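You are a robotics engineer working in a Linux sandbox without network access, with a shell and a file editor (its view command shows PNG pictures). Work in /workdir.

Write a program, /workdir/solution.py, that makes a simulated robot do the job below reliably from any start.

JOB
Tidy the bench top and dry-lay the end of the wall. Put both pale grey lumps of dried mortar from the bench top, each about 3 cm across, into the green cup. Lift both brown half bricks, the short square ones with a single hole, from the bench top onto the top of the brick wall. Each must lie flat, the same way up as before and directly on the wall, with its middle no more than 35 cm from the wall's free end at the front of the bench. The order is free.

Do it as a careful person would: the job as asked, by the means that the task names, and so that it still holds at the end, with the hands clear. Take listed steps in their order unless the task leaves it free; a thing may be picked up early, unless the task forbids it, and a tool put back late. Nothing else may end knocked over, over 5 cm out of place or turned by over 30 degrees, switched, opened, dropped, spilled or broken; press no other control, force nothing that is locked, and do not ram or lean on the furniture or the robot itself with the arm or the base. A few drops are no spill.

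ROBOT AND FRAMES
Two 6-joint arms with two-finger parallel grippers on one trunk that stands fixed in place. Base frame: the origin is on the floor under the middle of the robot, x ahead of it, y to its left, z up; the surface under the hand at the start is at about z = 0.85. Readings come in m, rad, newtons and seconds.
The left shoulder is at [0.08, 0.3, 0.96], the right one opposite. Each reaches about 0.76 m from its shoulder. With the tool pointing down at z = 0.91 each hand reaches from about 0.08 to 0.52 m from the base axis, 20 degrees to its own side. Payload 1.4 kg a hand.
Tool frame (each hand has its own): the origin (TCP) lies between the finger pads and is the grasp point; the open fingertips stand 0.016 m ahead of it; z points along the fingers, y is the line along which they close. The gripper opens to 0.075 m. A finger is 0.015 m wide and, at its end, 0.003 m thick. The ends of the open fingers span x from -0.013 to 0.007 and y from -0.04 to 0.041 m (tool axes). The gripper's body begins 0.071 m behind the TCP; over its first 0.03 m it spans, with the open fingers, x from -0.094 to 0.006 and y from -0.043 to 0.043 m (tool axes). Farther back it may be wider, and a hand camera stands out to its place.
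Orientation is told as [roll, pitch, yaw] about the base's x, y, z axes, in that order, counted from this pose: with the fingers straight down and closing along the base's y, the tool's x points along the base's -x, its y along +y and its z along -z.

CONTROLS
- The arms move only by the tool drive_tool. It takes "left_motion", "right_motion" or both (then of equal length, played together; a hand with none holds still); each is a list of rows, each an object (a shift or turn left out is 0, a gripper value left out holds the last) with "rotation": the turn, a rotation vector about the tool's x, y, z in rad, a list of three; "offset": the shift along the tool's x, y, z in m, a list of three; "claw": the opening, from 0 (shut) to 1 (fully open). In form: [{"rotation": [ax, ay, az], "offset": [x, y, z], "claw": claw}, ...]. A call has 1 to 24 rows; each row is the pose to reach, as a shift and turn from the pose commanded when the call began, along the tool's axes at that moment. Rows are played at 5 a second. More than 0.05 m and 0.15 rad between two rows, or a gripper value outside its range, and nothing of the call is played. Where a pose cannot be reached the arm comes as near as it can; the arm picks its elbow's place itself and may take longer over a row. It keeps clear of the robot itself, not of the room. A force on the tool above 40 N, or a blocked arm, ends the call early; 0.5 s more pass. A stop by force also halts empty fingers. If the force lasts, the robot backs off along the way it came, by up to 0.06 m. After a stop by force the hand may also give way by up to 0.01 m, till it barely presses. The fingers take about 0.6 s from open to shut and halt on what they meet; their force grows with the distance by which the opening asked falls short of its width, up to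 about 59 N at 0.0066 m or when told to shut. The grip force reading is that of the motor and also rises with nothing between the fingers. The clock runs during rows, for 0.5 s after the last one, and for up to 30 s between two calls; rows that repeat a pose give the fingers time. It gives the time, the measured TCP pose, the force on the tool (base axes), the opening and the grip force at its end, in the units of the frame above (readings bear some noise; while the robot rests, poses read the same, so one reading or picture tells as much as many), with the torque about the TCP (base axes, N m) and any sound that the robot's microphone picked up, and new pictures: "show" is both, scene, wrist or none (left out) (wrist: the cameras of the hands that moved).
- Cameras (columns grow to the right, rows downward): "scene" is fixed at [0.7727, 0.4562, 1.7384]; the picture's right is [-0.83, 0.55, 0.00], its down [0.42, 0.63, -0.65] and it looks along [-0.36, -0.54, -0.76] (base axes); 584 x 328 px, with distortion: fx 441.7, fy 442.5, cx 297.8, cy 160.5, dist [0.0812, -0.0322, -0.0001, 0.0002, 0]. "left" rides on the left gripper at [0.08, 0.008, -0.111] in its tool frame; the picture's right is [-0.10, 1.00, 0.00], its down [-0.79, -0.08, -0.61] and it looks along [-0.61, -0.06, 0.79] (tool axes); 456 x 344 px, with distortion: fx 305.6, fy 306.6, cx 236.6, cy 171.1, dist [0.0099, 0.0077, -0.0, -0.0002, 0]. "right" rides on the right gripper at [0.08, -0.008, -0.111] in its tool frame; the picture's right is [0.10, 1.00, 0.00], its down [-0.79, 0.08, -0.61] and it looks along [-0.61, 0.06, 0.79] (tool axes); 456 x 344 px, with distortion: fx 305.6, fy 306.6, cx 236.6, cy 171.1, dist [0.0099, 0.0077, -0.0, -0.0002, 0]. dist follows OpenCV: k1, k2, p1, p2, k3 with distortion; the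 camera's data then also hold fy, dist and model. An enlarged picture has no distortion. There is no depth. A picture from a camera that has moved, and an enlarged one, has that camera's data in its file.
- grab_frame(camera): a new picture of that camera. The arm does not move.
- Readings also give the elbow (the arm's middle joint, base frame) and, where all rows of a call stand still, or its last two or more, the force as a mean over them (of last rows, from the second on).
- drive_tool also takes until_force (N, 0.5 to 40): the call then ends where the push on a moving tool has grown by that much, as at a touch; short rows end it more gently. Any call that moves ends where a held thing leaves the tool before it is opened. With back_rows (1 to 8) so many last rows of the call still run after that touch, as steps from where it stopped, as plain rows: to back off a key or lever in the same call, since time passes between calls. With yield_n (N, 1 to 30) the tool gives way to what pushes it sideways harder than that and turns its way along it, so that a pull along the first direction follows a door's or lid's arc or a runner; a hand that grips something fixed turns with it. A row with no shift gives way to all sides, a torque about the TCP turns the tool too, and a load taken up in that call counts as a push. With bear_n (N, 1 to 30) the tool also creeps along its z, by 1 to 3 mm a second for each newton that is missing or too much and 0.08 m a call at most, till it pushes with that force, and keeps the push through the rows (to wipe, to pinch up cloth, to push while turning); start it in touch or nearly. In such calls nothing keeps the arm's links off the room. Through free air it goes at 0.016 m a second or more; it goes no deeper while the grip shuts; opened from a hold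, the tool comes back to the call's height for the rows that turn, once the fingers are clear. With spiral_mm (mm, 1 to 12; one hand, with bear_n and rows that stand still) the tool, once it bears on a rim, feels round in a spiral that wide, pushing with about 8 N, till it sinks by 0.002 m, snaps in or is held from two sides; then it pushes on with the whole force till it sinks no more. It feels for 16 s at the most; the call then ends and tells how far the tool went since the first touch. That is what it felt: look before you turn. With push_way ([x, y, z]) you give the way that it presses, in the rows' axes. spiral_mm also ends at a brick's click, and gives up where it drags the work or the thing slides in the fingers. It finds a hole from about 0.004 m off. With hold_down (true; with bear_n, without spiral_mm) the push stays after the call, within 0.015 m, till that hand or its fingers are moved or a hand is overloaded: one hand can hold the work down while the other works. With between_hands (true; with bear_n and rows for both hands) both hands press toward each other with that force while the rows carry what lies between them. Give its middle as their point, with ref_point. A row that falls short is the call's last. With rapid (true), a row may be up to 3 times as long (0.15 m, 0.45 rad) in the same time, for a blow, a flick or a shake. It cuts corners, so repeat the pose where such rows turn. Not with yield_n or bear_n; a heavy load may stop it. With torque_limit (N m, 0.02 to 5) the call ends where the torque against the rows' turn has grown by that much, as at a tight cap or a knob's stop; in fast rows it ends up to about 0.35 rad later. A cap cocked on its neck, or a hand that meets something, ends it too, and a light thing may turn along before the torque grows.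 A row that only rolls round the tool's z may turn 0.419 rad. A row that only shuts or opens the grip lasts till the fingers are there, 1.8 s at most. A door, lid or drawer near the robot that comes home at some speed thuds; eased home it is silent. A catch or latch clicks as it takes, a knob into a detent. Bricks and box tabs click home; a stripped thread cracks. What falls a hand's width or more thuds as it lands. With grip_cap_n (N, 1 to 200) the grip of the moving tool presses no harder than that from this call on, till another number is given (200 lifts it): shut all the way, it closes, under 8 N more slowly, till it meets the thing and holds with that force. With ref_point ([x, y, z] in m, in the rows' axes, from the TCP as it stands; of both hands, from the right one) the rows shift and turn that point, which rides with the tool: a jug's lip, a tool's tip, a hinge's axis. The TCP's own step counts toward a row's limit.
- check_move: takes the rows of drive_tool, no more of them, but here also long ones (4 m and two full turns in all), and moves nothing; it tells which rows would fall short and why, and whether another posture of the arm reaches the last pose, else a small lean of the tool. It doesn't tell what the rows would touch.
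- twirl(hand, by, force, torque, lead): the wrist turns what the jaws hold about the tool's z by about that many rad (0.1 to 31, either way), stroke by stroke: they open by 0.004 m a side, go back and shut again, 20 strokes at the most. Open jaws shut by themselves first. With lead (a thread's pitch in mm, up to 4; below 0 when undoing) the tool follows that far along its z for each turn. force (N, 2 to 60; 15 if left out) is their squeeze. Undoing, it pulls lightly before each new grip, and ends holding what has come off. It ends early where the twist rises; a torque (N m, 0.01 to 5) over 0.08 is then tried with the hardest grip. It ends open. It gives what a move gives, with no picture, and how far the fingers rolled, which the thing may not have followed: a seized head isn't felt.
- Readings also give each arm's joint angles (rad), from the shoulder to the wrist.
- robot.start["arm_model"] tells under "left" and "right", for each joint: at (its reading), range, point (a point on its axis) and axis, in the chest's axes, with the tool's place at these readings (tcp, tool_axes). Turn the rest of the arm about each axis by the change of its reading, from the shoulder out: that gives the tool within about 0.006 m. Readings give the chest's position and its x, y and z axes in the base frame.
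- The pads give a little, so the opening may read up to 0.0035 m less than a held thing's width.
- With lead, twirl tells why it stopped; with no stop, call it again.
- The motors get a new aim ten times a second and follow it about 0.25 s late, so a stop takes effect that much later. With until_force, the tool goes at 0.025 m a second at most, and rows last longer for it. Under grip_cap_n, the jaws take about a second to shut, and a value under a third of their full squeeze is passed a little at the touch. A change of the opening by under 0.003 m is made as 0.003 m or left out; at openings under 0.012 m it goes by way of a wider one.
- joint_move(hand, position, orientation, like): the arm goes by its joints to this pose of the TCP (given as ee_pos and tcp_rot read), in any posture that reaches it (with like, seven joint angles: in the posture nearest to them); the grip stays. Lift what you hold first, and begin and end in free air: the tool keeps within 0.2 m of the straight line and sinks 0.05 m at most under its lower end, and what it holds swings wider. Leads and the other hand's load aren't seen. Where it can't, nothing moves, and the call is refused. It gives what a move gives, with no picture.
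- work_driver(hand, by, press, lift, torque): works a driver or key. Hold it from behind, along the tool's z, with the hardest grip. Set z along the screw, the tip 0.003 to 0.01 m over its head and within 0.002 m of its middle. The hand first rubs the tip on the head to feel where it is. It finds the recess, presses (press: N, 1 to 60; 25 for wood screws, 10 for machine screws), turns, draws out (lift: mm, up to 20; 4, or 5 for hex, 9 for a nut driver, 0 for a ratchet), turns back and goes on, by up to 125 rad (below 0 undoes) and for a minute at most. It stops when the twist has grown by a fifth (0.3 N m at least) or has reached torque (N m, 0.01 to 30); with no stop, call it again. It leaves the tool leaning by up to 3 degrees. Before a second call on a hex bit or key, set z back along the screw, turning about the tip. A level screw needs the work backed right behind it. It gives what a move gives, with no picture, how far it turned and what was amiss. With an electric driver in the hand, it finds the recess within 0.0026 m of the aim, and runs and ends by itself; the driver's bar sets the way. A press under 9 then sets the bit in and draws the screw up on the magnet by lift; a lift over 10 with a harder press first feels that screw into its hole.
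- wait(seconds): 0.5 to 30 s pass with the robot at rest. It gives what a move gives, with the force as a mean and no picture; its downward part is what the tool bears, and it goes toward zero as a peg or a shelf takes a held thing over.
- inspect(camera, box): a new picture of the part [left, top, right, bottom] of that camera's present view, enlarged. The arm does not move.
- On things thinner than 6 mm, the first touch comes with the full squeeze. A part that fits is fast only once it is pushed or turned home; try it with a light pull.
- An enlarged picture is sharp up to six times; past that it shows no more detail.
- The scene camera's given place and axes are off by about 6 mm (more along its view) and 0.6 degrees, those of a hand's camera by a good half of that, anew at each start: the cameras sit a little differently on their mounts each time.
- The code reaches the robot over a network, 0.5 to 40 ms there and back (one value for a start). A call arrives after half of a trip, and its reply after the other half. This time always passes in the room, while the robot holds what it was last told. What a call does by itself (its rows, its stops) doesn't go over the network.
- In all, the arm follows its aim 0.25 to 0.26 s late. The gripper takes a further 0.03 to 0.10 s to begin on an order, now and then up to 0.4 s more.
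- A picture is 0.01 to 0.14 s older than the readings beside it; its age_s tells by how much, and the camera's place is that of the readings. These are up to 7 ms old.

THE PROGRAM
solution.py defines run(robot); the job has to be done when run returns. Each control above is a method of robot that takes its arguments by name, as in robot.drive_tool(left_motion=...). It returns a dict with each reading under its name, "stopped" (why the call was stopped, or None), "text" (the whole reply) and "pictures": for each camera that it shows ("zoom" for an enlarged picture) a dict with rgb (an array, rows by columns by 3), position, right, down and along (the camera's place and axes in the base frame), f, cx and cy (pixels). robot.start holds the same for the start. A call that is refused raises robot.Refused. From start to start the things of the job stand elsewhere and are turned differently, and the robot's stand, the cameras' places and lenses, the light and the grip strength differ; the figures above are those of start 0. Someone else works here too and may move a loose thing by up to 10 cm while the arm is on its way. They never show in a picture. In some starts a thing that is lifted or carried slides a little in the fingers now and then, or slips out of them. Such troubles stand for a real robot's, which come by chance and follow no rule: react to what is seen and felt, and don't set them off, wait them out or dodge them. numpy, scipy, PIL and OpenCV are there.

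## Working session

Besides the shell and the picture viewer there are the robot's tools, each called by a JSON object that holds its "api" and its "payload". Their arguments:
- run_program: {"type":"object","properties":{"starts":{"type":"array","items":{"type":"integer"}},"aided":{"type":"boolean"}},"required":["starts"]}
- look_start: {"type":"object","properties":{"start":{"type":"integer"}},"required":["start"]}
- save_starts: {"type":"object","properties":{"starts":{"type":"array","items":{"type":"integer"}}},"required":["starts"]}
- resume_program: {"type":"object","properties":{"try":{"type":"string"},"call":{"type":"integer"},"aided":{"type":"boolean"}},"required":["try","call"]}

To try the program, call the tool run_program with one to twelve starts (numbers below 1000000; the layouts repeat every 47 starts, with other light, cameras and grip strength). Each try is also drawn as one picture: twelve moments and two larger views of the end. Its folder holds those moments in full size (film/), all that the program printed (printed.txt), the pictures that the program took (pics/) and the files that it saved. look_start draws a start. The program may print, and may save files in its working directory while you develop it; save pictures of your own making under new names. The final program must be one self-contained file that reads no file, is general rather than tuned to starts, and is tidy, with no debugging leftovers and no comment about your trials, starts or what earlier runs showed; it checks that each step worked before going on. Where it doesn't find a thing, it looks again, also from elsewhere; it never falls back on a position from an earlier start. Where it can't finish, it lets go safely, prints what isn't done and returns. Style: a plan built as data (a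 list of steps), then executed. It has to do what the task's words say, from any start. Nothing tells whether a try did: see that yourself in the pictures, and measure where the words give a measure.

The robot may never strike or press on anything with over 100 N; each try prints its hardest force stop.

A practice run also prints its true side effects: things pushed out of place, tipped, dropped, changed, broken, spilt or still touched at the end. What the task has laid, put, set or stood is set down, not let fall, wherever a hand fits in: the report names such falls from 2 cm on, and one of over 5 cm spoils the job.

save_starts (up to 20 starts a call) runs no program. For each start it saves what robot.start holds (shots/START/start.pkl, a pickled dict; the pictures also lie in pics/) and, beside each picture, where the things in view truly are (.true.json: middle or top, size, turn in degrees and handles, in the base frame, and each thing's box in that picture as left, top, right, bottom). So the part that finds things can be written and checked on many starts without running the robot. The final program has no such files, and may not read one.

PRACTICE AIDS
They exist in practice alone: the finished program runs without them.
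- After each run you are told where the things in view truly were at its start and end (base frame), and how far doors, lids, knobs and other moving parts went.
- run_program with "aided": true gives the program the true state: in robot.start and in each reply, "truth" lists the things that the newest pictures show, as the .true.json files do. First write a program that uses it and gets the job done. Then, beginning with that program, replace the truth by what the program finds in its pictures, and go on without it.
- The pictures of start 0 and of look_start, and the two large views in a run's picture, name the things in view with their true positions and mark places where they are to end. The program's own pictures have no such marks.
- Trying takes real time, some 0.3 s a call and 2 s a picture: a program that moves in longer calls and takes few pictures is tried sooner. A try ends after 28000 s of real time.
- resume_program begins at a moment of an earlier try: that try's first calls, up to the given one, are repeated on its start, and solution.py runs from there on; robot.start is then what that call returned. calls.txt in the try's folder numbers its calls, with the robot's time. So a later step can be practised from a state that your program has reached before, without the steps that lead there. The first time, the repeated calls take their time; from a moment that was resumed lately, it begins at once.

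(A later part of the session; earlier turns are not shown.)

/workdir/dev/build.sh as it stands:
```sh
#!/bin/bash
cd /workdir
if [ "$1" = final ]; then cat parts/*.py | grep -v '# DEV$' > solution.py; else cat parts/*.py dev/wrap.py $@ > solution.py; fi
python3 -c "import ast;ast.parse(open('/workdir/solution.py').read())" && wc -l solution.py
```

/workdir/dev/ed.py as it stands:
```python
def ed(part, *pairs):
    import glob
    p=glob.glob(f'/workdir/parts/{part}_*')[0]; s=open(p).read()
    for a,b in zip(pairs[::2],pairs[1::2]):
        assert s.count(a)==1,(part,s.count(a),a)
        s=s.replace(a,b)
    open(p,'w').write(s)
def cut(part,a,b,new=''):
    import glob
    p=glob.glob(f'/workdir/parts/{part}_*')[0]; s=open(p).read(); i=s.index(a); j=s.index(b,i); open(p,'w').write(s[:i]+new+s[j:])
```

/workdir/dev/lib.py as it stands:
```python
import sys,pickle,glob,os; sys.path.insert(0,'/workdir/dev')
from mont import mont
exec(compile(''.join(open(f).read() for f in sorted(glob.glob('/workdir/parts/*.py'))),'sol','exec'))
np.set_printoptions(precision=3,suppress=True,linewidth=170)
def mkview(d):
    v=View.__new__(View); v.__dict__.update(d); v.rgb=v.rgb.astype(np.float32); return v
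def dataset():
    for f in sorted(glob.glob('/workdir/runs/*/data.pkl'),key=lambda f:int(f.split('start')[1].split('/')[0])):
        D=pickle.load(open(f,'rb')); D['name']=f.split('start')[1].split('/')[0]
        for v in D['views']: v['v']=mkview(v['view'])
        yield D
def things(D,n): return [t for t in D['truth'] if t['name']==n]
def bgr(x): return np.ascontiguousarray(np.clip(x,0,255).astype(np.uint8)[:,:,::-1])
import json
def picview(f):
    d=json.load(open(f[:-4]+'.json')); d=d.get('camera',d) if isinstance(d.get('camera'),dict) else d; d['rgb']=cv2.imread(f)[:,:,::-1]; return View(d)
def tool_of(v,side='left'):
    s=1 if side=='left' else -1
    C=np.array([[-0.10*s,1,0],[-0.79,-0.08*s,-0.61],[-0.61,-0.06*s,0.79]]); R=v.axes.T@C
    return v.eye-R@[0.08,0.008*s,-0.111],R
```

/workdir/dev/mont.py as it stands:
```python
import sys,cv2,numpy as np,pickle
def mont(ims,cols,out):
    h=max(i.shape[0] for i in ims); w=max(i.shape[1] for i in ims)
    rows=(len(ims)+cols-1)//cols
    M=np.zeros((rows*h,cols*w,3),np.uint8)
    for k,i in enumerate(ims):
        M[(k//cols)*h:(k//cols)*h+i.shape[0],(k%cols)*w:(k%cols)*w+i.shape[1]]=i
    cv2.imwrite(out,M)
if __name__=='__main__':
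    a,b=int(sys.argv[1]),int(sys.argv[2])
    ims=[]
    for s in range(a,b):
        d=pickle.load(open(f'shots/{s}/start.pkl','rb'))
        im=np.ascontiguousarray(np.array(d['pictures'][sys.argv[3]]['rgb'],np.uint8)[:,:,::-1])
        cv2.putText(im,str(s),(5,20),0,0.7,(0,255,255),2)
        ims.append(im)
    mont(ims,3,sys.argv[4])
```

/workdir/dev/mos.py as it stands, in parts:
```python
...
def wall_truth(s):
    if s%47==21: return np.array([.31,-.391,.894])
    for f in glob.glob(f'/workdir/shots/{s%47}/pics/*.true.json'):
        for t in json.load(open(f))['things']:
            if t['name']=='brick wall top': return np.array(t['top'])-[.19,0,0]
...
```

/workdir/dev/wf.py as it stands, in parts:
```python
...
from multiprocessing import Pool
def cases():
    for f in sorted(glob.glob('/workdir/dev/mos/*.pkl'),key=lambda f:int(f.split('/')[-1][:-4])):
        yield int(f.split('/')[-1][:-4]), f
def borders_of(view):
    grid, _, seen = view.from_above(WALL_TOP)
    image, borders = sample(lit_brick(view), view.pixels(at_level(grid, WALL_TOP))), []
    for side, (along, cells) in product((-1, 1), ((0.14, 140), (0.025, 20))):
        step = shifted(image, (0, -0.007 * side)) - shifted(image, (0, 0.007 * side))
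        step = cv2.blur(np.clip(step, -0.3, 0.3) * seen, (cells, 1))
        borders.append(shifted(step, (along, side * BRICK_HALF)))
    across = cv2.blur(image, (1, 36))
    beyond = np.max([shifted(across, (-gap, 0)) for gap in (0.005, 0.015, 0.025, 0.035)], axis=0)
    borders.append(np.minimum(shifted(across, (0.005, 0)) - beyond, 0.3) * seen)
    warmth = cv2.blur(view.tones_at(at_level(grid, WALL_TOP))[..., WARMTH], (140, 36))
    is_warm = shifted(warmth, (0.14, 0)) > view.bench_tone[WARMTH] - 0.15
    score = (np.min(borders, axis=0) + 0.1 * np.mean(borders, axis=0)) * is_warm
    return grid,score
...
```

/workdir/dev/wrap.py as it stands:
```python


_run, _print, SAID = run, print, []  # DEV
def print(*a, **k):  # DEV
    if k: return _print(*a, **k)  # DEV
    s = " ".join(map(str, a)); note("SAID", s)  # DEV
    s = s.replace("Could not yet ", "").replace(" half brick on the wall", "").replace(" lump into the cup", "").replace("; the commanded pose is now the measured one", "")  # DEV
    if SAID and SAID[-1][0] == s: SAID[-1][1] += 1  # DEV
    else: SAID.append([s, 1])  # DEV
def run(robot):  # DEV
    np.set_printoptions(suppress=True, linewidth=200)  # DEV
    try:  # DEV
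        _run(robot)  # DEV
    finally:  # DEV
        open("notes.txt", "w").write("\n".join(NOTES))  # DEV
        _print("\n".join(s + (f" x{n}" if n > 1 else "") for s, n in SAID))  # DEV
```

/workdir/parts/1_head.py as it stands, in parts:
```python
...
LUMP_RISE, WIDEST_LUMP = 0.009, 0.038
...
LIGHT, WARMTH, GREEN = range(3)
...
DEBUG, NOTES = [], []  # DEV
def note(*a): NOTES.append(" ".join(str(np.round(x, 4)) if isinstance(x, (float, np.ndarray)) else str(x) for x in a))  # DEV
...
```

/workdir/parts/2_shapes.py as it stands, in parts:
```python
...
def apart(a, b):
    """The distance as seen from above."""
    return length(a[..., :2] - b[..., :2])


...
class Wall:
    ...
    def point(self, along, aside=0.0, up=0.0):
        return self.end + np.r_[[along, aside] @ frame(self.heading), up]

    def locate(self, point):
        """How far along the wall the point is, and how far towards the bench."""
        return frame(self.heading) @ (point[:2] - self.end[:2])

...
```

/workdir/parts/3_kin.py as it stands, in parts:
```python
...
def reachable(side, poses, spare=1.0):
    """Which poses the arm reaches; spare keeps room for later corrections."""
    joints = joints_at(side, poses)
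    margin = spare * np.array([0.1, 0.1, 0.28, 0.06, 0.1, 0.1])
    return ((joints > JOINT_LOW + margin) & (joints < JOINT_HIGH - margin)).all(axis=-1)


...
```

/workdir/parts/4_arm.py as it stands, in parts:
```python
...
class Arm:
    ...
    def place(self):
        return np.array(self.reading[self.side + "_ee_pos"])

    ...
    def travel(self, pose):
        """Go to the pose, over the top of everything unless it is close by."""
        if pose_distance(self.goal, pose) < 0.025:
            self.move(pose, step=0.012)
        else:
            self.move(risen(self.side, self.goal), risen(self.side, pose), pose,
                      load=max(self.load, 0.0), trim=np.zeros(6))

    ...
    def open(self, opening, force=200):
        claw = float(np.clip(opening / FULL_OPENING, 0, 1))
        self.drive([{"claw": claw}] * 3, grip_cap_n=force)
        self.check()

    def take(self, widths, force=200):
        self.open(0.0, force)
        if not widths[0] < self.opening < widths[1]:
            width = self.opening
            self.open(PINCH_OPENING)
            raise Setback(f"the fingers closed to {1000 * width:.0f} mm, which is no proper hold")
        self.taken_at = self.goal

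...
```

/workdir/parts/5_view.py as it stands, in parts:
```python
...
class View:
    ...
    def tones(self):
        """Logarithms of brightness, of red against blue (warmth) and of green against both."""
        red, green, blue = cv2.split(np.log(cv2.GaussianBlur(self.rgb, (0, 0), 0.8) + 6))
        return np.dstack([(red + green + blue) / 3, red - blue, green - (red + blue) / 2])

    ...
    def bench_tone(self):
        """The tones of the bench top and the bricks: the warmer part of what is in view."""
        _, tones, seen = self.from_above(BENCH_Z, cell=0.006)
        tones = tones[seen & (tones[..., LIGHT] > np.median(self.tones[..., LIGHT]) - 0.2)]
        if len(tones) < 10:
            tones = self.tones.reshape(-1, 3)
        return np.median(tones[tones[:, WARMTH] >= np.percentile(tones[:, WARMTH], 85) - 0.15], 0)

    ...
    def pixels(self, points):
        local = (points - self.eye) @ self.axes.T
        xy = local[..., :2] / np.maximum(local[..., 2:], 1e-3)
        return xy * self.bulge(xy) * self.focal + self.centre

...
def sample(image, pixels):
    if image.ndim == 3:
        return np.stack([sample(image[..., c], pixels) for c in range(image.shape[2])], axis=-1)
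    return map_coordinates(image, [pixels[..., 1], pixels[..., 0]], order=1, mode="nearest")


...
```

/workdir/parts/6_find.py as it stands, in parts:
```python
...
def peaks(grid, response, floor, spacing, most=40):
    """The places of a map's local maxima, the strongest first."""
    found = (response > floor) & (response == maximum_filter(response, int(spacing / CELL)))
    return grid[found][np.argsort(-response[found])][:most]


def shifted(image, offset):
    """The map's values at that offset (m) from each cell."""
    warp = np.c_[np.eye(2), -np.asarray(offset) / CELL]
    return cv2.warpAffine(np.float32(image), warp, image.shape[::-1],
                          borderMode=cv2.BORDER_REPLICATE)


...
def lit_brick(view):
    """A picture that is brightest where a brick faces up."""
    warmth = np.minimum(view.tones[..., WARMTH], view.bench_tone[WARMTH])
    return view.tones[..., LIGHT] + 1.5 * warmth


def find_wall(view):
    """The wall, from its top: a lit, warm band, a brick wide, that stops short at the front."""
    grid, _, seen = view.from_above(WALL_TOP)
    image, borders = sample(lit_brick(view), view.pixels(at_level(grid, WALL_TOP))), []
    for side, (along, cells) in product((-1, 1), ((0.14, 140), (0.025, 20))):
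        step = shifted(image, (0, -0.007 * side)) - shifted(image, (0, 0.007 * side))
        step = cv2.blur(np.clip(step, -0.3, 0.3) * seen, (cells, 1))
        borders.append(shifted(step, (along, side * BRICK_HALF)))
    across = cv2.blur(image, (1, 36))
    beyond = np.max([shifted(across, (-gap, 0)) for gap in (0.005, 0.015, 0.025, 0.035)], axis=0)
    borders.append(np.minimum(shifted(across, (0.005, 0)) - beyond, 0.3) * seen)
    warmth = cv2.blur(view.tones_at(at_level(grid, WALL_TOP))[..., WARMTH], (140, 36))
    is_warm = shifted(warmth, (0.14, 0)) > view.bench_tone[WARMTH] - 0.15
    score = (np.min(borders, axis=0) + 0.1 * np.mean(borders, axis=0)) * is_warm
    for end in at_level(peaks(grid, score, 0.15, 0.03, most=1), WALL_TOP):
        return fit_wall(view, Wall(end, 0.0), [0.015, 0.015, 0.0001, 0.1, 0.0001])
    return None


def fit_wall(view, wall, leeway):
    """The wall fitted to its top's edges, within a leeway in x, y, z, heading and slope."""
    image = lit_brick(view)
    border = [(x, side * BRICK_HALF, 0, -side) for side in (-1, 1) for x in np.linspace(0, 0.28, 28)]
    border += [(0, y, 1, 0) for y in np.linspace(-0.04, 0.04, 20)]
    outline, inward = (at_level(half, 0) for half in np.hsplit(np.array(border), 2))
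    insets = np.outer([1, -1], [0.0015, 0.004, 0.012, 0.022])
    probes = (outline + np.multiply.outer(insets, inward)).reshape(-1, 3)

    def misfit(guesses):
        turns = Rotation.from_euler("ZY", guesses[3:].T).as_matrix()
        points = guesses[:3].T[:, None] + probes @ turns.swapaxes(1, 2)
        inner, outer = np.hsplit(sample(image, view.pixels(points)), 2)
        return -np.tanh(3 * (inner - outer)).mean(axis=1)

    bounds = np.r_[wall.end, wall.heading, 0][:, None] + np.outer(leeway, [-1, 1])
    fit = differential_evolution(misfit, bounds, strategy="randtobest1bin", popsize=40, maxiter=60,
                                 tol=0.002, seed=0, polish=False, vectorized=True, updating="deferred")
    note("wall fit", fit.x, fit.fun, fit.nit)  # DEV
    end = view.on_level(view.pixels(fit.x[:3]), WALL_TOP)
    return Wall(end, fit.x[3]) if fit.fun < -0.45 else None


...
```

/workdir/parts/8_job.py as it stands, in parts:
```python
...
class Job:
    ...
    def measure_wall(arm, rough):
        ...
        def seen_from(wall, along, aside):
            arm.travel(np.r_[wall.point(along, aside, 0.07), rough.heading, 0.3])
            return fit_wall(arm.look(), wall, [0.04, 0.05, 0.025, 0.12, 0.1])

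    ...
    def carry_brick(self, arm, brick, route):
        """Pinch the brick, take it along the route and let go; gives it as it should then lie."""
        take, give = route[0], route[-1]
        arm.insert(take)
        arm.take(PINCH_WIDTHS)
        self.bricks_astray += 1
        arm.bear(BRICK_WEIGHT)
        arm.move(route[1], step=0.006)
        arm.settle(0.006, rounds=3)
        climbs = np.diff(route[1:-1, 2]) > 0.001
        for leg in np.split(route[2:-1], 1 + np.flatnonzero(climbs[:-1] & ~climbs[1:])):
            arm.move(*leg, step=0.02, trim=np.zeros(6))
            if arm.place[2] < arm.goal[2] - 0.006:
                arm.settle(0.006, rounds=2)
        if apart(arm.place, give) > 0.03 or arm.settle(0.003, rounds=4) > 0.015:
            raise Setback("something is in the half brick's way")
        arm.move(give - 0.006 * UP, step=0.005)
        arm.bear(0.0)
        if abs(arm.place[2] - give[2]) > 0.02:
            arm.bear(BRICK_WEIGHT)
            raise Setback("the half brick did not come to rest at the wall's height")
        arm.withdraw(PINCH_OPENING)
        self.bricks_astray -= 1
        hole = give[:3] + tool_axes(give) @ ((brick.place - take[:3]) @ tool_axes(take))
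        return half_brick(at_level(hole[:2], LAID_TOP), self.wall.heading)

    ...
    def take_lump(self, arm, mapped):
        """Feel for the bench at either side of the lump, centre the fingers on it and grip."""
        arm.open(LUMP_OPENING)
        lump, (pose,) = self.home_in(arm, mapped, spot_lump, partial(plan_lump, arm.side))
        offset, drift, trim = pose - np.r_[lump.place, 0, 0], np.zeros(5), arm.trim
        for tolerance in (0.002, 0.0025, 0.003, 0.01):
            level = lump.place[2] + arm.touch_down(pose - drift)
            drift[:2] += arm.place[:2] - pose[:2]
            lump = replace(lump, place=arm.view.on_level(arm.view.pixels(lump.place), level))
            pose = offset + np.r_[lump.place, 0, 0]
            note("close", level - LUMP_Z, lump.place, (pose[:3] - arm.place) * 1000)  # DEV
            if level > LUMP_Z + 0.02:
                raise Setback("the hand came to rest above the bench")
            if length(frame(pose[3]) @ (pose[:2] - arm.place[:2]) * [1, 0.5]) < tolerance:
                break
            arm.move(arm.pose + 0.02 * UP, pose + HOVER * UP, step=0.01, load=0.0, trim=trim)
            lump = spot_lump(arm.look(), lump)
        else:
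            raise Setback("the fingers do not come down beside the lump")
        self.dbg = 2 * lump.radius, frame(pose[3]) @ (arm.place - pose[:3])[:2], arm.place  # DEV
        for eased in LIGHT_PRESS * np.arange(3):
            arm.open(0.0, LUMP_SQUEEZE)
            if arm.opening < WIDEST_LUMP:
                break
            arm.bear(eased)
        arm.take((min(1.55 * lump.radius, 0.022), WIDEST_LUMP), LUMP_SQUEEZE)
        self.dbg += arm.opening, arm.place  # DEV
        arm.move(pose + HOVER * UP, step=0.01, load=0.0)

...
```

View /tmp/wv.png

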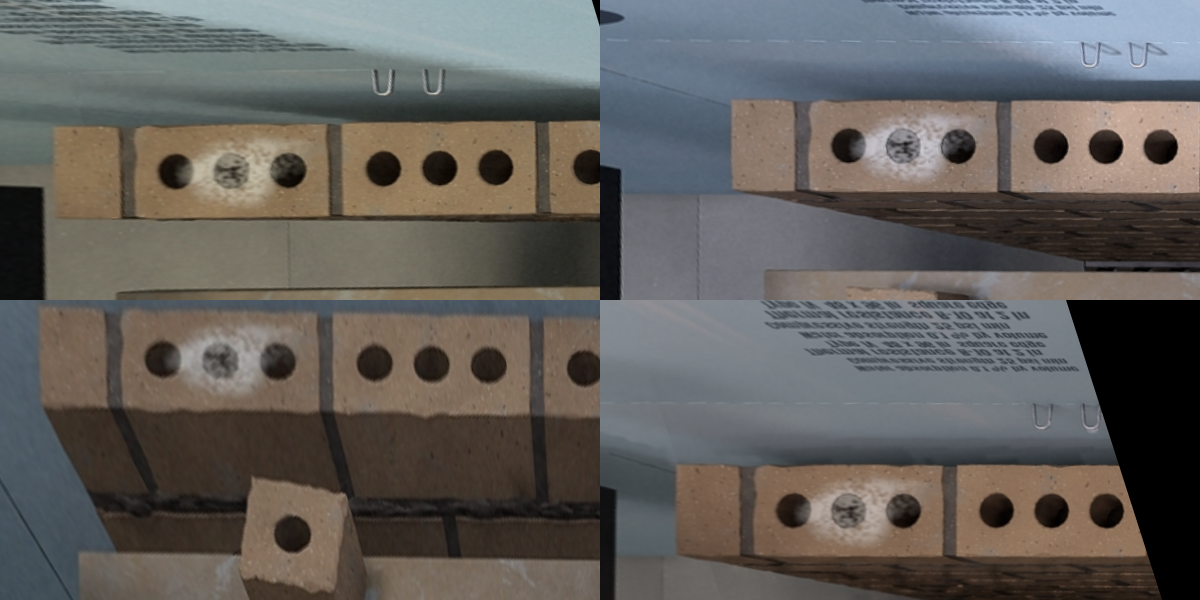

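```bash
cd /workdir/dev && python3 - <<'E'
s=open('wf.py').read()
s=s.replace('''    across = cv2.blur(image, (1, 36))
    beyond = np.max([shifted(across, (-gap, 0)) for gap in (0.005, 0.015, 0.025, 0.035)], axis=0)
    borders.append(np.minimum(shifted(across, (0.005, 0)) - beyond, 0.3) * seen)
''','''    across = np.minimum(*(shifted(cv2.blur(image, (1, 8)), (0, y)) for y in (-0.031, 0.031)))
    beyond = np.max([shifted(across, (-gap, 0)) for gap in (0.005, 0.015, 0.025, 0.035)], axis=0)
    borders.append(np.minimum(shifted(across, (0.005, 0)) - beyond, 0.3) * seen)
''').replace("def cases():",'''K=float(sys.argv[1]); CAP=float(sys.argv[2])
def lit_brick(view):
    return view.tones[..., LIGHT] + K * np.minimum(view.tones[..., WARMTH], view.bench_tone[WARMTH]+CAP)
def cases():''').replace('[:14]','[:4]')
open('wf.py','w').write(s)
E
for a in "1.5 0" "1.5 0.1" "2.5 0" "2.5 0.1"; do echo $a; python3 wf.py $a; done; python3 -c "
from lib import *
D=next(dataset()); print(D.keys(), [(k.keys(), k['v'].eye) for k in D['views']][:9], len(list(dataset())))"
```

```text
1.5 0
108 0.227 0.106 [0.276 0.003] 0.097
71 0.326 0.191 [0.078 0.041] 0.191
60 0.315 0.177 [0.312 0.661] 0.117
68 0.277 0.137 [0.382 0.057] 0.119
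[0.227 0.277 0.302 0.307 0.309 0.312 0.313 0.314] [0.139 0.141 0.146 0.147 0.147 0.153 0.159 0.191]
1.5 0.1
71 0.324 0.193 [0.08  0.041] 0.193
6 0.312 0.177 [0.112 0.071] 0.177
60 0.315 0.177 [0.312 0.661] 0.111
10 0.319 0.177 [0.31  0.001] 0.109
[0.301 0.302 0.306 0.307 0.308 0.309 0.31  0.31 ] [0.143 0.145 0.146 0.164 0.166 0.174 0.177 0.193]
2.5 0
48 0.325 0.211 [0.1   0.055] 0.211
71 0.329 0.203 [0.082 0.041] 0.203
1 0.326 0.2 [0.104 0.051] 0.2
64 0.314 0.185 [0.148 0.079] 0.185
[0.307 0.308 0.309 0.31  0.314 0.316 0.317 0.318] [0.182 0.185 0.188 0.188 0.195 0.2   0.203 0.211]
2.5 0.1
22 0.296 0.234 [0.3   0.007] 0.13
10 0.32 0.232 [0.306 0.009] 0.117
6 0.308 0.211 [0.128 0.071] 0.211
48 0.314 0.214 [0.102 0.055] 0.214
[0.294 0.296 0.3   0.301 0.302 0.304 0.305 0.305] [0.186 0.188 0.198 0.2   0.202 0.203 0.211 0.214]
dict_keys(['truth', 'views', 'name']) [(dict_keys(['tag', 'view', 'place', 'axes', 'opening', 'v']), array([0.773, 0.456, 1.738])), (dict_keys(['tag', 'view', 'place', 'axes', 'opening', 'v']), array([ 0.191, -0.35 ,  1.179])), (dict_keys(['tag', 'view', 'place', 'axes', 'opening', 'v']), array([ 0.202, -0.201,  1.181])), (dict_keys(['tag', 'view', 'place', 'axes', 'opening', 'v']), array([0.197, 0.19 , 1.181])), (dict_keys(['tag', 'view', 'place', 'axes', 'opening', 'target', 'v']), array([0.378, 0.014, 0.991])), (dict_keys(['tag', 'view', 'place', 'axes', 'opening', 'target', 'v']), array([0.405, 0.171, 1.062])), (dict_keys(['tag', 'view', 'place', 'axes', 'opening', 'target', 'v']), array([0.334, 0.108, 1.047])), (dict_keys(['tag', 'view', 'place', 'axes', 'opening', 'target', 'yaw', 'v']), array([ 0.428, -0.285,  1.028])), (dict_keys(['tag', 'view', 'place', 'axes', 'opening', 'target', 'yaw', 'v']), array([ 0.461, -0.152,  1.016]))] 14
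```

```bash
cd /workdir/dev && python3 - <<'E'
from ed import *
ed(6,'''    across = cv2.blur(image, (1, 36))
    beyond = np.max([shifted(across, (-gap, 0)) for gap in (0.005, 0.015, 0.025, 0.035)], axis=0)
    borders.append(np.minimum(shifted(across, (0.005, 0)) - beyond, 0.3) * seen)
''','''    margins = np.minimum(*(shifted(cv2.blur(image, (1, 8)), (0, y)) for y in (-0.031, 0.031)))
    beyond = np.max([shifted(margins, (-gap, 0)) for gap in (0.005, 0.015, 0.025, 0.035)], axis=0)
    borders.append(np.minimum(shifted(margins, (0.005, 0)) - beyond, 0.3) * seen)
''')
E
cat > wf2.py <<'E'
from mos import *
import lib,re
from multiprocessing import Pool
CAP=float(sys.argv[1])
lib.lit_brick=lambda view: view.tones[..., LIGHT] + 1.5 * np.minimum(view.tones[..., WARMTH], view.bench_tone[WARMTH]+CAP)
def fun(): return float(NOTES[-1].split(']')[1].split()[0]) if NOTES else 0
def one(d):
    s=int(d.split('start')[1]); t=wall_truth(s); v=mkview(pickle.load(open(f'mos/{s}.pkl','rb')))
    r=find_wall(v); f0=fun()
    if r is None: return s,np.full(8,9.)
    if s in(108,109): return s,np.r_[f0,-1,-1,apart(r.end,t),0,0,0,0]
    N=open(d+'/notes.txt').read().split('\n')
    if sum(l.startswith('wall fit') for l in N)!=3: return s,np.r_[f0,-1,-1,apart(r.end,t),0,0,0,0]
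    mounts=[np.array(re.search(r'\[(.*?)\]',l)[1].split(),float) for l in N if l.startswith('mount')]
    W=[r];F=[]
    for f,m in zip(sorted(glob.glob(d+'/pics/*_right.png'))[1:3],mounts):
        v=picview(f); _,R=tool_of(v,'right'); v.eye=v.eye+R@m
        W.append(fit_wall(v,W[-1],[0.04, 0.05, 0.025, 0.12, 0.1]) or W[-1]); F.append(fun())
    end=W[2].point(W[2].locate(W[1].end)[0])
    return s,np.r_[f0,F,apart(r.end,t),(end-t)[:2],abs(end-t)[:2]]
if __name__=='__main__':
    D={int(d.split('start')[1]):d for r in ('025','026','027','030','031') for d in glob.glob(f'/workdir/runs/{r}_*')}
    R=Pool(4).map(one,list(D.values())); A=np.array([r[1] for r in R])
    print(len(A)); print(np.percentile(A,[0,10,50,90,100],axis=0)); print([R[i][0] for i in A.argmax(0)])
E
python3 wf2.py 0; python3 wf2.py 0.05; python3 wf2.py 0.1
```

```text
52
[[-0.939 -1.    -1.     0.002 -0.015 -0.017  0.     0.   ]
 [-0.92  -1.    -1.     0.005 -0.006 -0.009  0.     0.   ]
 [-0.883 -0.719 -0.841  0.015  0.     0.     0.004  0.003]
 [-0.825 -0.63  -0.749  0.029  0.009  0.005  0.013  0.013]
 [-0.766 -0.528 -0.701  0.062  0.024  0.017  0.024  0.017]]
[108, 70, 98, 94, 68, 111, 68, 111]
52
[[-0.942 -1.    -1.     0.003 -0.014 -0.017  0.     0.   ]
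 [-0.923 -1.    -1.     0.005 -0.006 -0.01   0.     0.   ]
 [-0.892 -0.725 -0.847  0.015  0.     0.     0.004  0.003]
 [-0.839 -0.625 -0.751  0.029  0.009  0.005  0.013  0.014]
 [-0.789 -0.522 -0.685  0.061  0.024  0.021  0.024  0.021]]
[113, 70, 60, 94, 68, 111, 68, 111]
52
[[-0.941 -1.    -1.     0.003 -0.016 -0.017  0.     0.   ]
 [-0.921 -1.    -1.     0.005 -0.006 -0.009  0.     0.   ]
 [-0.896 -0.723 -0.85   0.015  0.     0.     0.004  0.003]
 [-0.843 -0.623 -0.751  0.028  0.009  0.006  0.013  0.009]
 [-0.796 -0.525 -0.682  0.06   0.024  0.009  0.024  0.017]]
[113, 70, 60, 94, 68, 60, 68, 68]
```

```bash
cd /workdir/dev && python3 - <<'E'
from ed import *
ed(6,'''np.minimum(view.tones[..., WARMTH], view.bench_tone[WARMTH])''','''np.minimum(view.tones[..., WARMTH], view.bench_tone[WARMTH] + 0.1)''','fit.fun < -0.45','fit.fun < -0.4','peaks(grid, score, 0.15, 0.03, most=1)','peaks(grid, score, 0.18, 0.03, most=1)')
ed(8,'''            arm.travel(np.r_[wall.point(along, aside, 0.07), rough.heading, 0.3])
''','''            pose = np.r_[wall.point(along, aside, 0.07), rough.heading, 0.3]
            if not reachable(arm.side, pose):
                return None
            arm.travel(pose)
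''')
E
cat > wf3.py <<'E'
from mos import *
for D in dataset():
    t=wall_truth(int(D['name']))
    print(D['name'],t[:2],[(lambda w: None if w is None else ((w.end-t)[:2]*1000).round().tolist())(find_wall(v['v'])) for v in D['views'][:4]])
for d,s in (('031_start108',108),('031_start109',109),('031_start111',111)):
    t=wall_truth(s); out=[]
    for f in sorted(glob.glob(f'/workdir/runs/{d}/pics/*t.png'))[2:]:
        v=picview(f)
        if v.eye[2]>1.1 and len(out)<6: w=find_wall(v); out.append((v.eye.round(2).tolist(), None if w is None else ((w.end-t)[:2]*1000).round().tolist()))
    print(d,out)
for y in (-.39,-.49): print([(x,bool(reachable('right',np.array([x-.02,y+.06,.964,0,.3])))) for x in (.27,.29,.5,.53,.56,.59)])
E
python3 wf3.py
```

```text
0 [ 0.31  -0.491] [[-9.0, -2.0], [286.0, 10.0], None, None]
1 [ 0.31  -0.441] [[-0.0, -11.0], None, None, None]
2 [ 0.36  -0.491] [[-11.0, 14.0], [310.0, -13.0], None, None]
3 [ 0.41  -0.441] [[14.0, -10.0], [-10.0, -8.0], None, None]
4 [ 0.36  -0.441] [[25.0, 12.0], [13.0, -3.0], None, [255.0, 371.0]]
8 [ 0.46  -0.391] [[-8.0, -5.0], [20.0, -10.0], [269.0, 328.0], None]
10 [ 0.31  -0.491] [[30.0, 3.0], [282.0, 7.0], None, None]
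11 [ 0.36  -0.441] [[5.0, 8.0], [-3.0, 24.0], None, None]
12 [ 0.36  -0.441] [[22.0, 8.0], [245.0, -28.0], None, None]
15 [ 0.36  -0.441] [[-3.0, -3.0], [-11.0, 2.0], None, None]
16 [ 0.31  -0.441] [[-15.0, -18.0], [225.0, -10.0], None, None]
17 [ 0.41  -0.441] [[14.0, 2.0], [-31.0, 9.0], None, None]
21 [ 0.31  -0.391] [[9.0, -1.0], [403.0, 111.0], None, None]
27 [ 0.31  -0.391] [[-16.0, 2.0], [260.0, -14.0], None, None]
031_start108 [([0.2, -0.2, 1.18], None), ([0.2, 0.19, 1.18], None), ([0.19, -0.38, 1.18], None), ([0.21, -0.2, 1.18], None), ([0.2, 0.19, 1.18], None), ([0.19, -0.38, 1.18], None)]
031_start109 [([0.29, 0.19, 1.1], None), ([0.2, -0.2, 1.18], None), ([0.2, 0.19, 1.18], None), ([0.19, -0.37, 1.18], [-12.0, 10.0]), ([0.19, 0.31, 1.18], None), ([0.4, -0.29, 1.14], None)]
031_start111 [([0.2, -0.2, 1.18], None), ([0.2, 0.19, 1.18], None), ([0.19, -0.38, 1.18], [-32.0, 17.0]), ([0.19, 0.31, 1.18], None), ([0.39, -0.29, 1.14], None), ([0.38, 0.4, 1.14], [320.0, -1.0])]
[(0.27, True), (0.29, True), (0.5, True), (0.53, True), (0.56, True), (0.59, False)]
[(0.27, True), (0.29, True), (0.5, True), (0.53, True), (0.56, False), (0.59, False)]
```

```bash
cd /workdir/dev && cat > wf4.py <<'E'
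from mos import *
import re
def endc(v,x):
    image=lit_brick(v); T=Rotation.from_euler("ZY",x[3:]).as_matrix()
    g=lambda xs:sample(image,v.pixels(x[:3]+np.array([[(a,y,0) for y in (-.031,.031)] for a in xs])@T.T))
    return np.median(g(np.linspace(.01,.04,4)))-np.median(g(-np.linspace(.02,.05,4)))
out=[]
for d in sorted(sum([glob.glob(f'/workdir/runs/{r}_*') for r in ('025','026','027','030','031')],[])):
    N=open(d+'/notes.txt').read().split('\n')
    fits=[np.array(re.search(r'\[(.*?)\]',l)[1].split(),float) for l in N if l.startswith('wall fit')]
    mounts=[np.array(re.search(r'\[(.*?)\]',l)[1].split(),float) for l in N if l.startswith('mount')]
    if len(fits)!=3: continue
    r=[]
    for f,x,m in zip(sorted(glob.glob(d+'/pics/*_right.png'))[1:3],fits[1:],mounts):
        v=picview(f); _,R=tool_of(v,'right'); v.eye=v.eye+R@m; r.append(round(float(endc(v,x)),2))
    out.append((max(r),r,d[-12:]))
for o in sorted(out)[:10]: print(o)
print(sorted(o[1][0] for o in out)[:8],sorted(o[1][1] for o in out)[:8])
E
python3 wf4.py
```

```text
(0.31, [0.31, 0.04], '/026_start60')
(0.34, [0.27, 0.34], '031_start109')
(0.37, [0.34, 0.37], '/030_start96')
(0.37, [0.37, 0.32], '031_start114')
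(0.41, [0.39, 0.41], '/026_start57')
(0.45, [0.45, 0.12], '030_start101')
(0.46, [0.46, 0.22], '/027_start55')
(0.46, [0.46, 0.23], '/026_start55')
(0.46, [0.46, 0.31], '/026_start66')
(0.46, [0.46, 0.35], '/026_start65')
[0.27, 0.31, 0.34, 0.37, 0.39, 0.4, 0.42, 0.45] [-0.09, 0.04, 0.12, 0.14, 0.19, 0.22, 0.23, 0.25]
```

```bash
cd /workdir/dev && python3 - <<'E'
from ed import *
ed(6,'''    borders.append(np.minimum(shifted(margins, (0.005, 0)) - beyond, 0.3) * seen)
''','''    step = shifted(margins, (0.005, 0)) - beyond
    borders.append(np.minimum(step, 0.3) * shifted(seen, (-0.025, 0)))
''')
E
cat > lst.py <<'E'
import re,glob,sys
import numpy as np
pat=re.compile(r'\s+(left|right) (\d+) goal \[(.*?)\] miss \[(.*?)\] w (\S+) F \[(.*?)\](.*)')
out=[]
for f in sorted(sum([glob.glob(f'/workdir/runs/{r}_*/notes.txt') for r in sys.argv[1:]],[])):
    for blk in open(f).read().split('=====')[1:]:
        if '\nclose' not in blk: continue
        pre,post=blk.rsplit('\nclose',1); rows=[pat.match(l) for l in post.split('\n')]; rows=[m for m in rows if m]
        g0=rows[0][3]; k=next(i for i,m in enumerate(rows) if m[3]!=g0)
        ws=[round(float(m[5])*1000,1) for m in rows[:k+2]]
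        z=[int(float(m[4].split()[2])) for m in rows[:k]]
        out.append((ws[k-1] if ws[k-1]<45 else ws[k-2],f.split('/')[-2],ws,z,g0.split()[-1],re.findall('!!!!! (.{0,40})',post)))
print(len(out), np.histogram([o[0] for o in out],[0,10,16,17,18,19,20,21,22,23,24,26,28,30,32,35,40,80]))
for o in sorted(out):
    if o[0]<20.5 or o[5] or len(o[2])>4 or abs(o[2][-1]-o[0])>.5: print(*o)
E
python3 lst.py 025 026 027 030 031
```

```text
120 (array([ 0,  0,  1,  0, 18, 14,  6, 12,  1, 12, 42, 11,  3,  0,  0,  0,  0]), array([ 0, 10, 16, 17, 18, 19, 20, 21, 22, 23, 24, 26, 28, 30, 32, 35, 40,
       80]))
16.8 031_start111 [51.3, 43.2, 41.8, 17.4, 16.8, 16.8, 16.8, 0.0] [1, 2, 2, 5, 5, 5] 0.304 ['stopped in row 22 (left hand): the held ']
18.0 030_start100 [18.0, 18.0, 52.9, 53.0, 53.0] [1, 1, 1] 0.307 ['the fingers closed to 18 mm, which is no']
18.2 026_start64 [52.8, 49.9, 49.6, 33.6, 18.6, 18.2, 18.2, 18.2] [1, 1, 1, 4, 4, 4] 0.302 []
18.3 025_start53 [18.3, 18.3, 18.3, 18.3] [1, 1] 0.305 []
18.3 025_start53 [18.3, 18.3, 53.4, 53.4, 53.4] [1, 1, 1] 0.302 ['the fingers closed to 18 mm, which is no']
18.4 027_start19 [18.4, 18.4, 18.4, 18.4] [-1, -1] 0.323 []
18.5 025_start47 [18.5, 18.5, 18.5, 18.5] [0, 0] 0.402 []
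18.5 025_start52 [18.5, 18.5, 18.5, 18.5] [0, 0] 0.457 []
18.5 026_start19 [18.5, 18.5, 18.5, 18.1] [-1, -1] 0.312 []
18.5 026_start57 [18.5, 18.5, 18.5, 18.5] [1, 1] 0.41 []
18.5 027_start70 [18.5, 18.5, 18.5, 18.5] [0, 0] 0.323 []
18.5 031_start104 [18.5, 18.5, 18.5, 18.5] [1, 1] 0.405 []
18.6 030_start99 [18.6, 18.6, 18.4, 18.4] [1, 1] 0.45 []
18.6 031_start114 [18.6, 18.6, 18.6, 18.6] [0, 0] 0.592 []
18.7 025_start19 [18.7, 18.7, 18.7, 18.7] [0, 0] 0.304 []
18.8 030_start100 [18.8, 18.8, 18.8, 18.3] [0, 0] 0.311 []
18.9 027_start67 [18.9, 18.9, 18.9, 18.9] [0, 0] 0.614 []
18.9 030_start95 [18.9, 18.9, 18.9, 18.9] [0, 0] 0.304 []
18.9 031_start94 [18.9, 18.9, 18.9, 18.9] [0, 0] 0.407 []
19.1 026_start65 [19.1, 19.1, 19.1, 18.3] [0, 0] 0.363 []
19.1 027_start65 [19.1, 19.1, 18.7, 18.7] [0, 0] 0.356 []
19.2 025_start56 [19.2, 19.2, 19.2, 19.2] [1, 1] 0.309 []
19.2 030_start76 [19.2, 19.2, 19.2, 19.2] [1, 1] 0.311 []
19.3 026_start56 [19.3, 19.3, 19.2, 19.2] [0, 0] 0.311 []
19.3 027_start74 [19.3, 19.3, 19.3, 19.3] [0, 0] 0.192 []
19.4 026_start59 [19.4, 19.4, 19.4, 19.4] [0, 0] 0.604 []
19.4 027_start71 [19.4, 19.4, 19.4, 19.4] [0, 0] 0.41 []
19.6 025_start48 [19.6, 19.6, 19.6, 19.4] [0, 0] 0.297 []
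19.6 031_start112 [19.6, 19.6, 19.6, 19.6] [0, 0] 0.36 []
19.7 025_start58 [19.7, 19.7, 19.7, 19.7] [0, 0] 0.309 []
19.7 031_start106 [19.7, 19.7, 19.7, 19.7] [0, 0] 0.598 []
19.9 026_start66 [19.9, 19.9, 19.2, 19.2] [0, 0] 0.316 []
19.9 031_start105 [19.9, 19.9, 19.9, 19.5] [0, 1] 0.311 []
20.0 027_start68 [20.0, 20.0, 20.0, 20.0] [0, 0] 0.316 []
20.0 030_start103 [20.0, 20.0, 19.6, 19.6] [1, 1] 0.31 []
20.1 031_start113 [20.1, 20.1, 19.2, 18.3] [0, 0] 0.313 []
22.7 026_start60 [22.7, 22.7, 21.3, 21.3] [1, 1] 0.56 []
23.5 030_start75 [23.5, 23.5, 23.5, 22.8] [-1, -1] 0.309 []
23.8 030_start102 [23.8, 23.8, 23.6, 20.7] [0, 0] 0.621 []
23.9 031_start107 [23.9, 23.9, 22.4, 22.0] [1, 1] 0.567 []
24.1 027_start19 [24.2, 24.1, 24.1, 23.2] [0, 0] 0.304 []
24.5 025_start19 [24.5, 24.5, 21.5, 21.4] [0, 0] 0.305 []
24.5 026_start19 [24.5, 24.5, 23.8, 23.8] [-1, -1] 0.315 []
26.9 027_start70 [26.9, 26.9, 25.2, 25.2] [1, 1] 0.318 []
26.9 030_start99 [26.9, 26.9, 25.8, 25.8] [1, 1] 0.36 []
28.8 030_start94 [28.8, 28.8, 28.2, 28.2] [0, 0] 0.703 []
28.8 031_start94 [28.8, 28.8, 28.2, 27.8] [1, 1] 0.702 []
```

```bash
cd /workdir/dev && python3 - <<'E'
from ed import *
ed(8,'''(min(1.55 * lump.radius, 0.022), WIDEST_LUMP)''','''(np.clip(1.55 * lump.radius, 0.0178, 0.022), WIDEST_LUMP)''',
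'''        if abs(arm.place[2] - give[2]) > 0.02:''','''        note("rest", arm.place[2] - give[2], "took", self.dbg, "lean", give[4])  # DEV
        if abs(arm.place[2] - give[2]) > 0.02:''',
'''        self.bricks_astray += 1
''','''        self.bricks_astray += 1
        self.dbg = arm.place[2] - take[2]  # DEV
''')
E
cat > exp_deep.py <<'E'

def depth_in_hole(lean):
    return np.interp(lean, [0.55, 0.78, 1.2], [0.027, 0.02, 0.0108])
PLAN = PLAN[:3]
E
cd .. && dev/build.sh dev/exp_deep.py
```

```text
1443 solution.py
```

{"api": "run_program", "payload": {"starts": [113,62,103,56,50,52,108,109]}}

```text
start 113: the program ran to its end; ended at 122 s after 85 calls; force stops 0; side effects: none; picture: runs/032_start113/film.png
truly, at the start (base frame, m): mortar dropping middle [0.449, -0.006, 0.86], turned 86.0 degrees; mixing cup middle [0.511, 0.281, 0.893], turned 102.0 degrees; mortar dropping middle [0.492, 0.14, 0.858], turned -88.0 degrees; half brick middle [0.505, -0.197, 0.878], turned -74.0 degrees; brick wall top top [0.5, -0.391, 0.894], turned -90.0 degrees; half brick middle [0.553, -0.037, 0.878], turned 27.0 degrees; mortared block middle [0.718, 0.335, 0.887], turned -88.0 degrees; concrete block middle [0.718, 0.08, 0.878], turned -87.0 degrees
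truly, at the end (base frame, m): mortar dropping middle [0.449, -0.006, 0.86], turned 86.0 degrees; mixing cup middle [0.511, 0.281, 0.893], turned 102.0 degrees; mortar dropping middle [0.492, 0.14, 0.858], turned -88.0 degrees; half brick middle [0.489, -0.385, 0.922], turned -89.0 degrees; half brick middle [0.369, -0.386, 0.922], turned 0.0 degrees
The job is done.

start 62: the program ran to its end; ended at 139 s after 105 calls; force stops 0; side effects: none; picture: runs/032_start62/film.png
truly, at the start (base frame, m): mortar dropping middle [0.445, 0.097, 0.86], turned -145.0 degrees; mixing cup middle [0.61, 0.204, 0.893], turned 54.0 degrees; mortar dropping middle [0.596, 0.032, 0.858], turned 75.0 degrees; half brick middle [0.528, -0.251, 0.878], turned 93.0 degrees; brick wall top top [0.55, -0.441, 0.894], turned -90.0 degrees; half brick middle [0.6, -0.111, 0.878], turned -108.0 degrees; mortared block middle [0.781, 0.285, 0.887], turned -88.0 degrees
truly, at the end (base frame, m): mortar dropping middle [0.445, 0.097, 0.86], turned -145.0 degrees; mixing cup middle [0.61, 0.204, 0.893], turned 54.0 degrees; mortar dropping middle [0.596, 0.032, 0.858], turned 75.0 degrees; half brick middle [0.53, -0.435, 0.922], turned 90.0 degrees; half brick middle [0.412, -0.437, 0.922], turned -89.0 degrees
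lay one: it is no longer where it was mapped
The job is done.

start 103: the program ran to its end; ended at 129 s after 95 calls; force stops 0; side effects: none; picture: runs/032_start103/film.png
truly, at the start (base frame, m): mortar dropping middle [0.601, 0.109, 0.86], turned -80.0 degrees; mixing cup middle [0.577, 0.256, 0.893], turned -171.0 degrees; mortar dropping middle [0.485, 0.141, 0.858], turned 162.0 degrees; half brick middle [0.506, -0.18, 0.878], turned 162.0 degrees; brick wall top top [0.65, -0.391, 0.894], turned -90.0 degrees; half brick middle [0.553, -0.015, 0.878], turned -45.0 degrees; mortared block middle [0.734, 0.335, 0.887], turned -88.0 degrees; concrete block middle [0.734, 0.08, 0.878], turned -87.0 degrees; face brick middle [0.734, 0.59, 0.878], turned -94.0 degrees
truly, at the end (base frame, m): mortar dropping middle [0.601, 0.109, 0.86], turned -80.0 degrees; mixing cup middle [0.577, 0.256, 0.893], turned -171.0 degrees; mortar dropping middle [0.485, 0.141, 0.858], turned 162.0 degrees; half brick middle [0.641, -0.391, 0.922], turned -179.0 degrees; half brick middle [0.519, -0.391, 0.922], turned -90.0 degrees
The job is done.

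start 56: the program ran to its end; ended at 123 s after 83 calls; force stops 0; side effects: none; picture: runs/032_start56/film.png
truly, at the start (base frame, m): mortar dropping middle [0.601, 0.109, 0.86], turned -80.0 degrees; mixing cup middle [0.577, 0.256, 0.893], turned -171.0 degrees; mortar dropping middle [0.485, 0.141, 0.858], turned 162.0 degrees; half brick middle [0.506, -0.18, 0.878], turned 162.0 degrees; brick wall top top [0.65, -0.391, 0.894], turned -90.0 degrees; half brick middle [0.553, -0.015, 0.878], turned -45.0 degrees; mortared block middle [0.734, 0.335, 0.887], turned -88.0 degrees; concrete block middle [0.734, 0.08, 0.878], turned -87.0 degrees; face brick middle [0.734, 0.59, 0.878], turned -94.0 degrees
truly, at the end (base frame, m): mortar dropping middle [0.601, 0.109, 0.86], turned -80.0 degrees; mixing cup middle [0.577, 0.256, 0.893], turned -171.0 degrees; mortar dropping middle [0.485, 0.141, 0.858], turned 162.0 degrees; half brick middle [0.644, -0.393, 0.922], turned -179.0 degrees; half brick middle [0.517, -0.389, 0.922], turned -88.0 degrees
The job is done.

start 50: the program ran to its end; ended at 124 s after 81 calls; force stops 0; side effects: none; picture: runs/032_start50/film.png
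truly, at the start (base frame, m): mortar dropping middle [0.425, -0.087, 0.86], turned 79.0 degrees; mixing cup middle [0.526, 0.287, 0.893], turned 16.0 degrees; mortar dropping middle [0.494, 0.191, 0.858], turned -79.0 degrees; half brick middle [0.539, -0.148, 0.878], turned 137.0 degrees; brick wall top top [0.6, -0.441, 0.894], turned -90.0 degrees; half brick middle [0.549, 0.013, 0.878], turned 92.0 degrees; mortared block middle [0.671, 0.285, 0.887], turned -88.0 degrees; concrete block middle [0.671, 0.03, 0.878], turned -87.0 degrees
truly, at the end (base frame, m): mortar dropping middle [0.425, -0.087, 0.86], turned 79.0 degrees; mixing cup middle [0.526, 0.287, 0.893], turned 16.0 degrees; mortar dropping middle [0.494, 0.191, 0.858], turned -79.0 degrees; half brick middle [0.581, -0.439, 0.922], turned 92.0 degrees; half brick middle [0.463, -0.439, 0.922], turned 93.0 degrees
The job is done.

start 52: the program ran to its end; ended at 187 s after 125 calls; force stops 0; side effects: none; picture: runs/032_start52/film.png
truly, at the start (base frame, m): mortar dropping middle [0.521, 0.206, 0.86], turned 92.0 degrees; mixing cup middle [0.569, 0.318, 0.893], turned 160.0 degrees; mortar dropping middle [0.529, 0.012, 0.858], turned 124.0 degrees; half brick middle [0.525, -0.189, 0.878], turned -31.0 degrees; brick wall top top [0.55, -0.391, 0.894], turned -90.0 degrees; half brick middle [0.654, -0.03, 0.878], turned -90.0 degrees; mortared block middle [0.769, 0.335, 0.887], turned -88.0 degrees; concrete block middle [0.769, 0.08, 0.878], turned -87.0 degrees
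truly, at the end (base frame, m): mortar dropping middle [0.521, 0.206, 0.86], turned 92.0 degrees; mixing cup middle [0.569, 0.318, 0.893], turned 160.0 degrees; mortar dropping middle [0.529, 0.012, 0.858], turned 124.0 degrees; half brick middle [0.535, -0.386, 0.922], turned -92.0 degrees; half brick middle [0.414, -0.39, 0.922], turned -92.0 degrees
lay one: it is no longer where it was mapped
The job is done.

start 108: the program ran to its end; ended at 120 s after 83 calls; force stops 0; side effects: none; picture: runs/032_start108/film.png
truly, at the start (base frame, m): mortar dropping middle [0.379, 0.116, 0.86], turned -99.0 degrees; mixing cup middle [0.555, 0.288, 0.893], turned 79.0 degrees; mortar dropping middle [0.456, 0.028, 0.858], turned -141.0 degrees; half brick middle [0.466, -0.231, 0.878], turned -173.0 degrees; brick wall top top [0.5, -0.441, 0.894], turned -90.0 degrees; half brick middle [0.521, -0.083, 0.878], turned -7.0 degrees; mortared block middle [0.709, 0.285, 0.887], turned -88.0 degrees; face brick middle [0.709, 0.54, 0.878], turned -94.0 degrees; concrete block middle [0.709, 0.03, 0.878], turned -87.0 degrees
truly, at the end (base frame, m): mortar dropping middle [0.379, 0.116, 0.86], turned -99.0 degrees; mixing cup middle [0.555, 0.288, 0.893], turned 79.0 degrees; mortar dropping middle [0.456, 0.028, 0.858], turned -141.0 degrees; half brick middle [0.503, -0.448, 0.922], turned -179.0 degrees; half brick middle [0.385, -0.447, 0.922], turned 0.0 degrees
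The job is done.

start 109: the program ran to its end; ended at 194 s after 130 calls; force stops 0; side effects: none; picture: runs/032_start109/film.png
truly, at the start (base frame, m): mortar dropping middle [0.445, 0.097, 0.86], turned -145.0 degrees; mixing cup middle [0.61, 0.204, 0.893], turned 54.0 degrees; mortar dropping middle [0.596, 0.032, 0.858], turned 75.0 degrees; half brick middle [0.528, -0.251, 0.878], turned 93.0 degrees; brick wall top top [0.55, -0.441, 0.894], turned -90.0 degrees; half brick middle [0.6, -0.111, 0.878], turned -108.0 degrees; mortared block middle [0.781, 0.285, 0.887], turned -88.0 degrees
truly, at the end (base frame, m): mortar dropping middle [0.445, 0.097, 0.86], turned -145.0 degrees; mixing cup middle [0.61, 0.204, 0.893], turned 54.0 degrees; mortar dropping middle [0.596, 0.032, 0.858], turned 75.0 degrees; half brick middle [0.53, -0.435, 0.922], turned 89.0 degrees; brick wall top top [0.55, -0.441, 0.894], turned -90.0 degrees; half brick middle [0.409, -0.437, 0.922], turned 180.0 degrees
lay the other: it is no longer where it was mapped
The job is done.
```

```bash
cd /workdir && cat > dev/takes.py <<'E'
import re,glob,sys
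import numpy as np
pat=re.compile(r'\s+right (\d+) goal \[(.*?)\] miss \[(.*?)\] w (\S+) F \[(.*?)\]')
for f in sorted(sum([glob.glob(f'/workdir/runs/{r}_*/notes.txt') for r in sys.argv[1:]],[])):
    for blk in open(f).read().split('=====')[1:]:
        if '\nrest' not in blk: continue
        pre,post=blk.split('\nrest'); rows=[m for m in map(pat.match,pre.rsplit('spotted',1)[1].split('\n')) if m]
        k=next(i for i,m in enumerate(rows) if float(m[4])<.04); after=[m for m in map(pat.match,post.split('\n')) if m]
        print(f.split('/')[-2],'n',k,'miss',rows[k-1][3],'F',rows[k-1][5],'w',[round(1000*float(m[4]),1) for m in (rows[k-1],rows[k],rows[-1],after[1])],'rest',post.split('\n')[0],'liftF',after[2][5].split(',')[2])
E
python3 dev/takes.py 032
```

```text
032_start103 n 6 miss -1.  0. -2.  5. -7. F -6.4, -2.1, -1.0 w [52.9, 30.0, 30.0, 52.9] rest  0.0004 took -0.0007 lean 0.7 liftF  -3.1
032_start103 n 9 miss  1. -1.  4.  2.  6. F -8.7, -5.3, 4.9 w [52.9, 30.0, 30.0, 52.9] rest  0.0071 took 0.0028 lean 0.6 liftF  -2.2
032_start108 n 4 miss -1. -0.  1. -1. -2. F 0.5, 0.3, 3.1 w [53.1, 30.1, 29.8, 52.8] rest  0.0046 took 0.0002 lean 0.4 liftF  -1.9
032_start108 n 7 miss -1.  1.  1.  2. -2. F -6.7, -3.7, 2.6 w [52.8, 30.7, 29.8, 52.8] rest  0.0081 took 0.0004 lean 0.55 liftF  -1.8
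032_start109 n 9 miss 2. 0. 1. 4. 8. F -1.1, -1.2, 1.3 w [53.0, 30.1, 29.8, 53.0] rest  0.0021 took 0.0007 lean 0.4 liftF  -1.7
032_start109 n 8 miss 2. 1. 1. 4. 5. F 0.5, -0.4, 1.3 w [53.6, 29.8, 29.8, 53.0] rest  0.0005 took -0.0005 lean 0.4 liftF  -2.4
032_start113 n 3 miss  1.  1. -1. -2.  0. F 1.1, 0.6, 1.9 w [53.1, 30.0, 30.0, 52.8] rest  -0.0006 took -0.0013 lean 0.4 liftF  -2.5
032_start113 n 7 miss 1. 1. 0. 2. 5. F -8.0, -4.0, -1.1 w [52.8, 30.0, 30.0, 52.8] rest  0.0016 took -0.0001 lean 0.55 liftF  -2.9
032_start50 n 3 miss  1.  1. -0.  4.  6. F -7.5, -2.1, -0.1 w [52.9, 30.3, 29.8, 52.9] rest  0.0003 took 0.0002 lean 0.5 liftF  -5.8
032_start50 n 5 miss  1. -0.  0.  9.  0. F -5.9, -4.2, -0.4 w [52.9, 30.0, 29.8, 52.9] rest  -0.0052 took 0.0002 lean 0.75 liftF  -2.4
032_start52 n 3 miss  0. -0. -1.  7. -1. F -0.4, -0.4, 1.6 w [53.0, 30.0, 30.0, 52.8] rest  -0.0006 took -0.0013 lean 0.4 liftF  -2.8
032_start52 n 6 miss  2.  0. -0.  2. -1. F -11.8, -5.0, -2.8 w [53.3, 30.0, 29.8, 52.8] rest  0.0053 took -0.0005 lean 0.65 liftF  -1.3
032_start56 n 3 miss -1.  0.  0. -7.  5. F -2.1, -0.2, 0.9 w [53.0, 30.3, 29.8, 52.8] rest  0.0019 took 0.0001 lean 0.7 liftF  -3.3
032_start56 n 8 miss  1.  0. -2.  0. -2. F 2.2, 1.7, 3.0 w [52.8, 29.9, 29.9, 52.9] rest  -0.0021 took -0.0015 lean 0.55 liftF  -3.3
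032_start62 n 7 miss  3.  1.  1. -1. 12. F 0.5, -0.2, 2.0 w [52.9, 30.4, 29.8, 52.8] rest  0.0033 took 0.0009 lean 0.4 liftF  -2.7
032_start62 n 7 miss  2.  0.  2. -2.  2. F -2.6, -1.1, 1.6 w [52.8, 30.5, 30.0, 52.9] rest  -0.0011 took 0.0012 lean 0.75 liftF  -2.7
```

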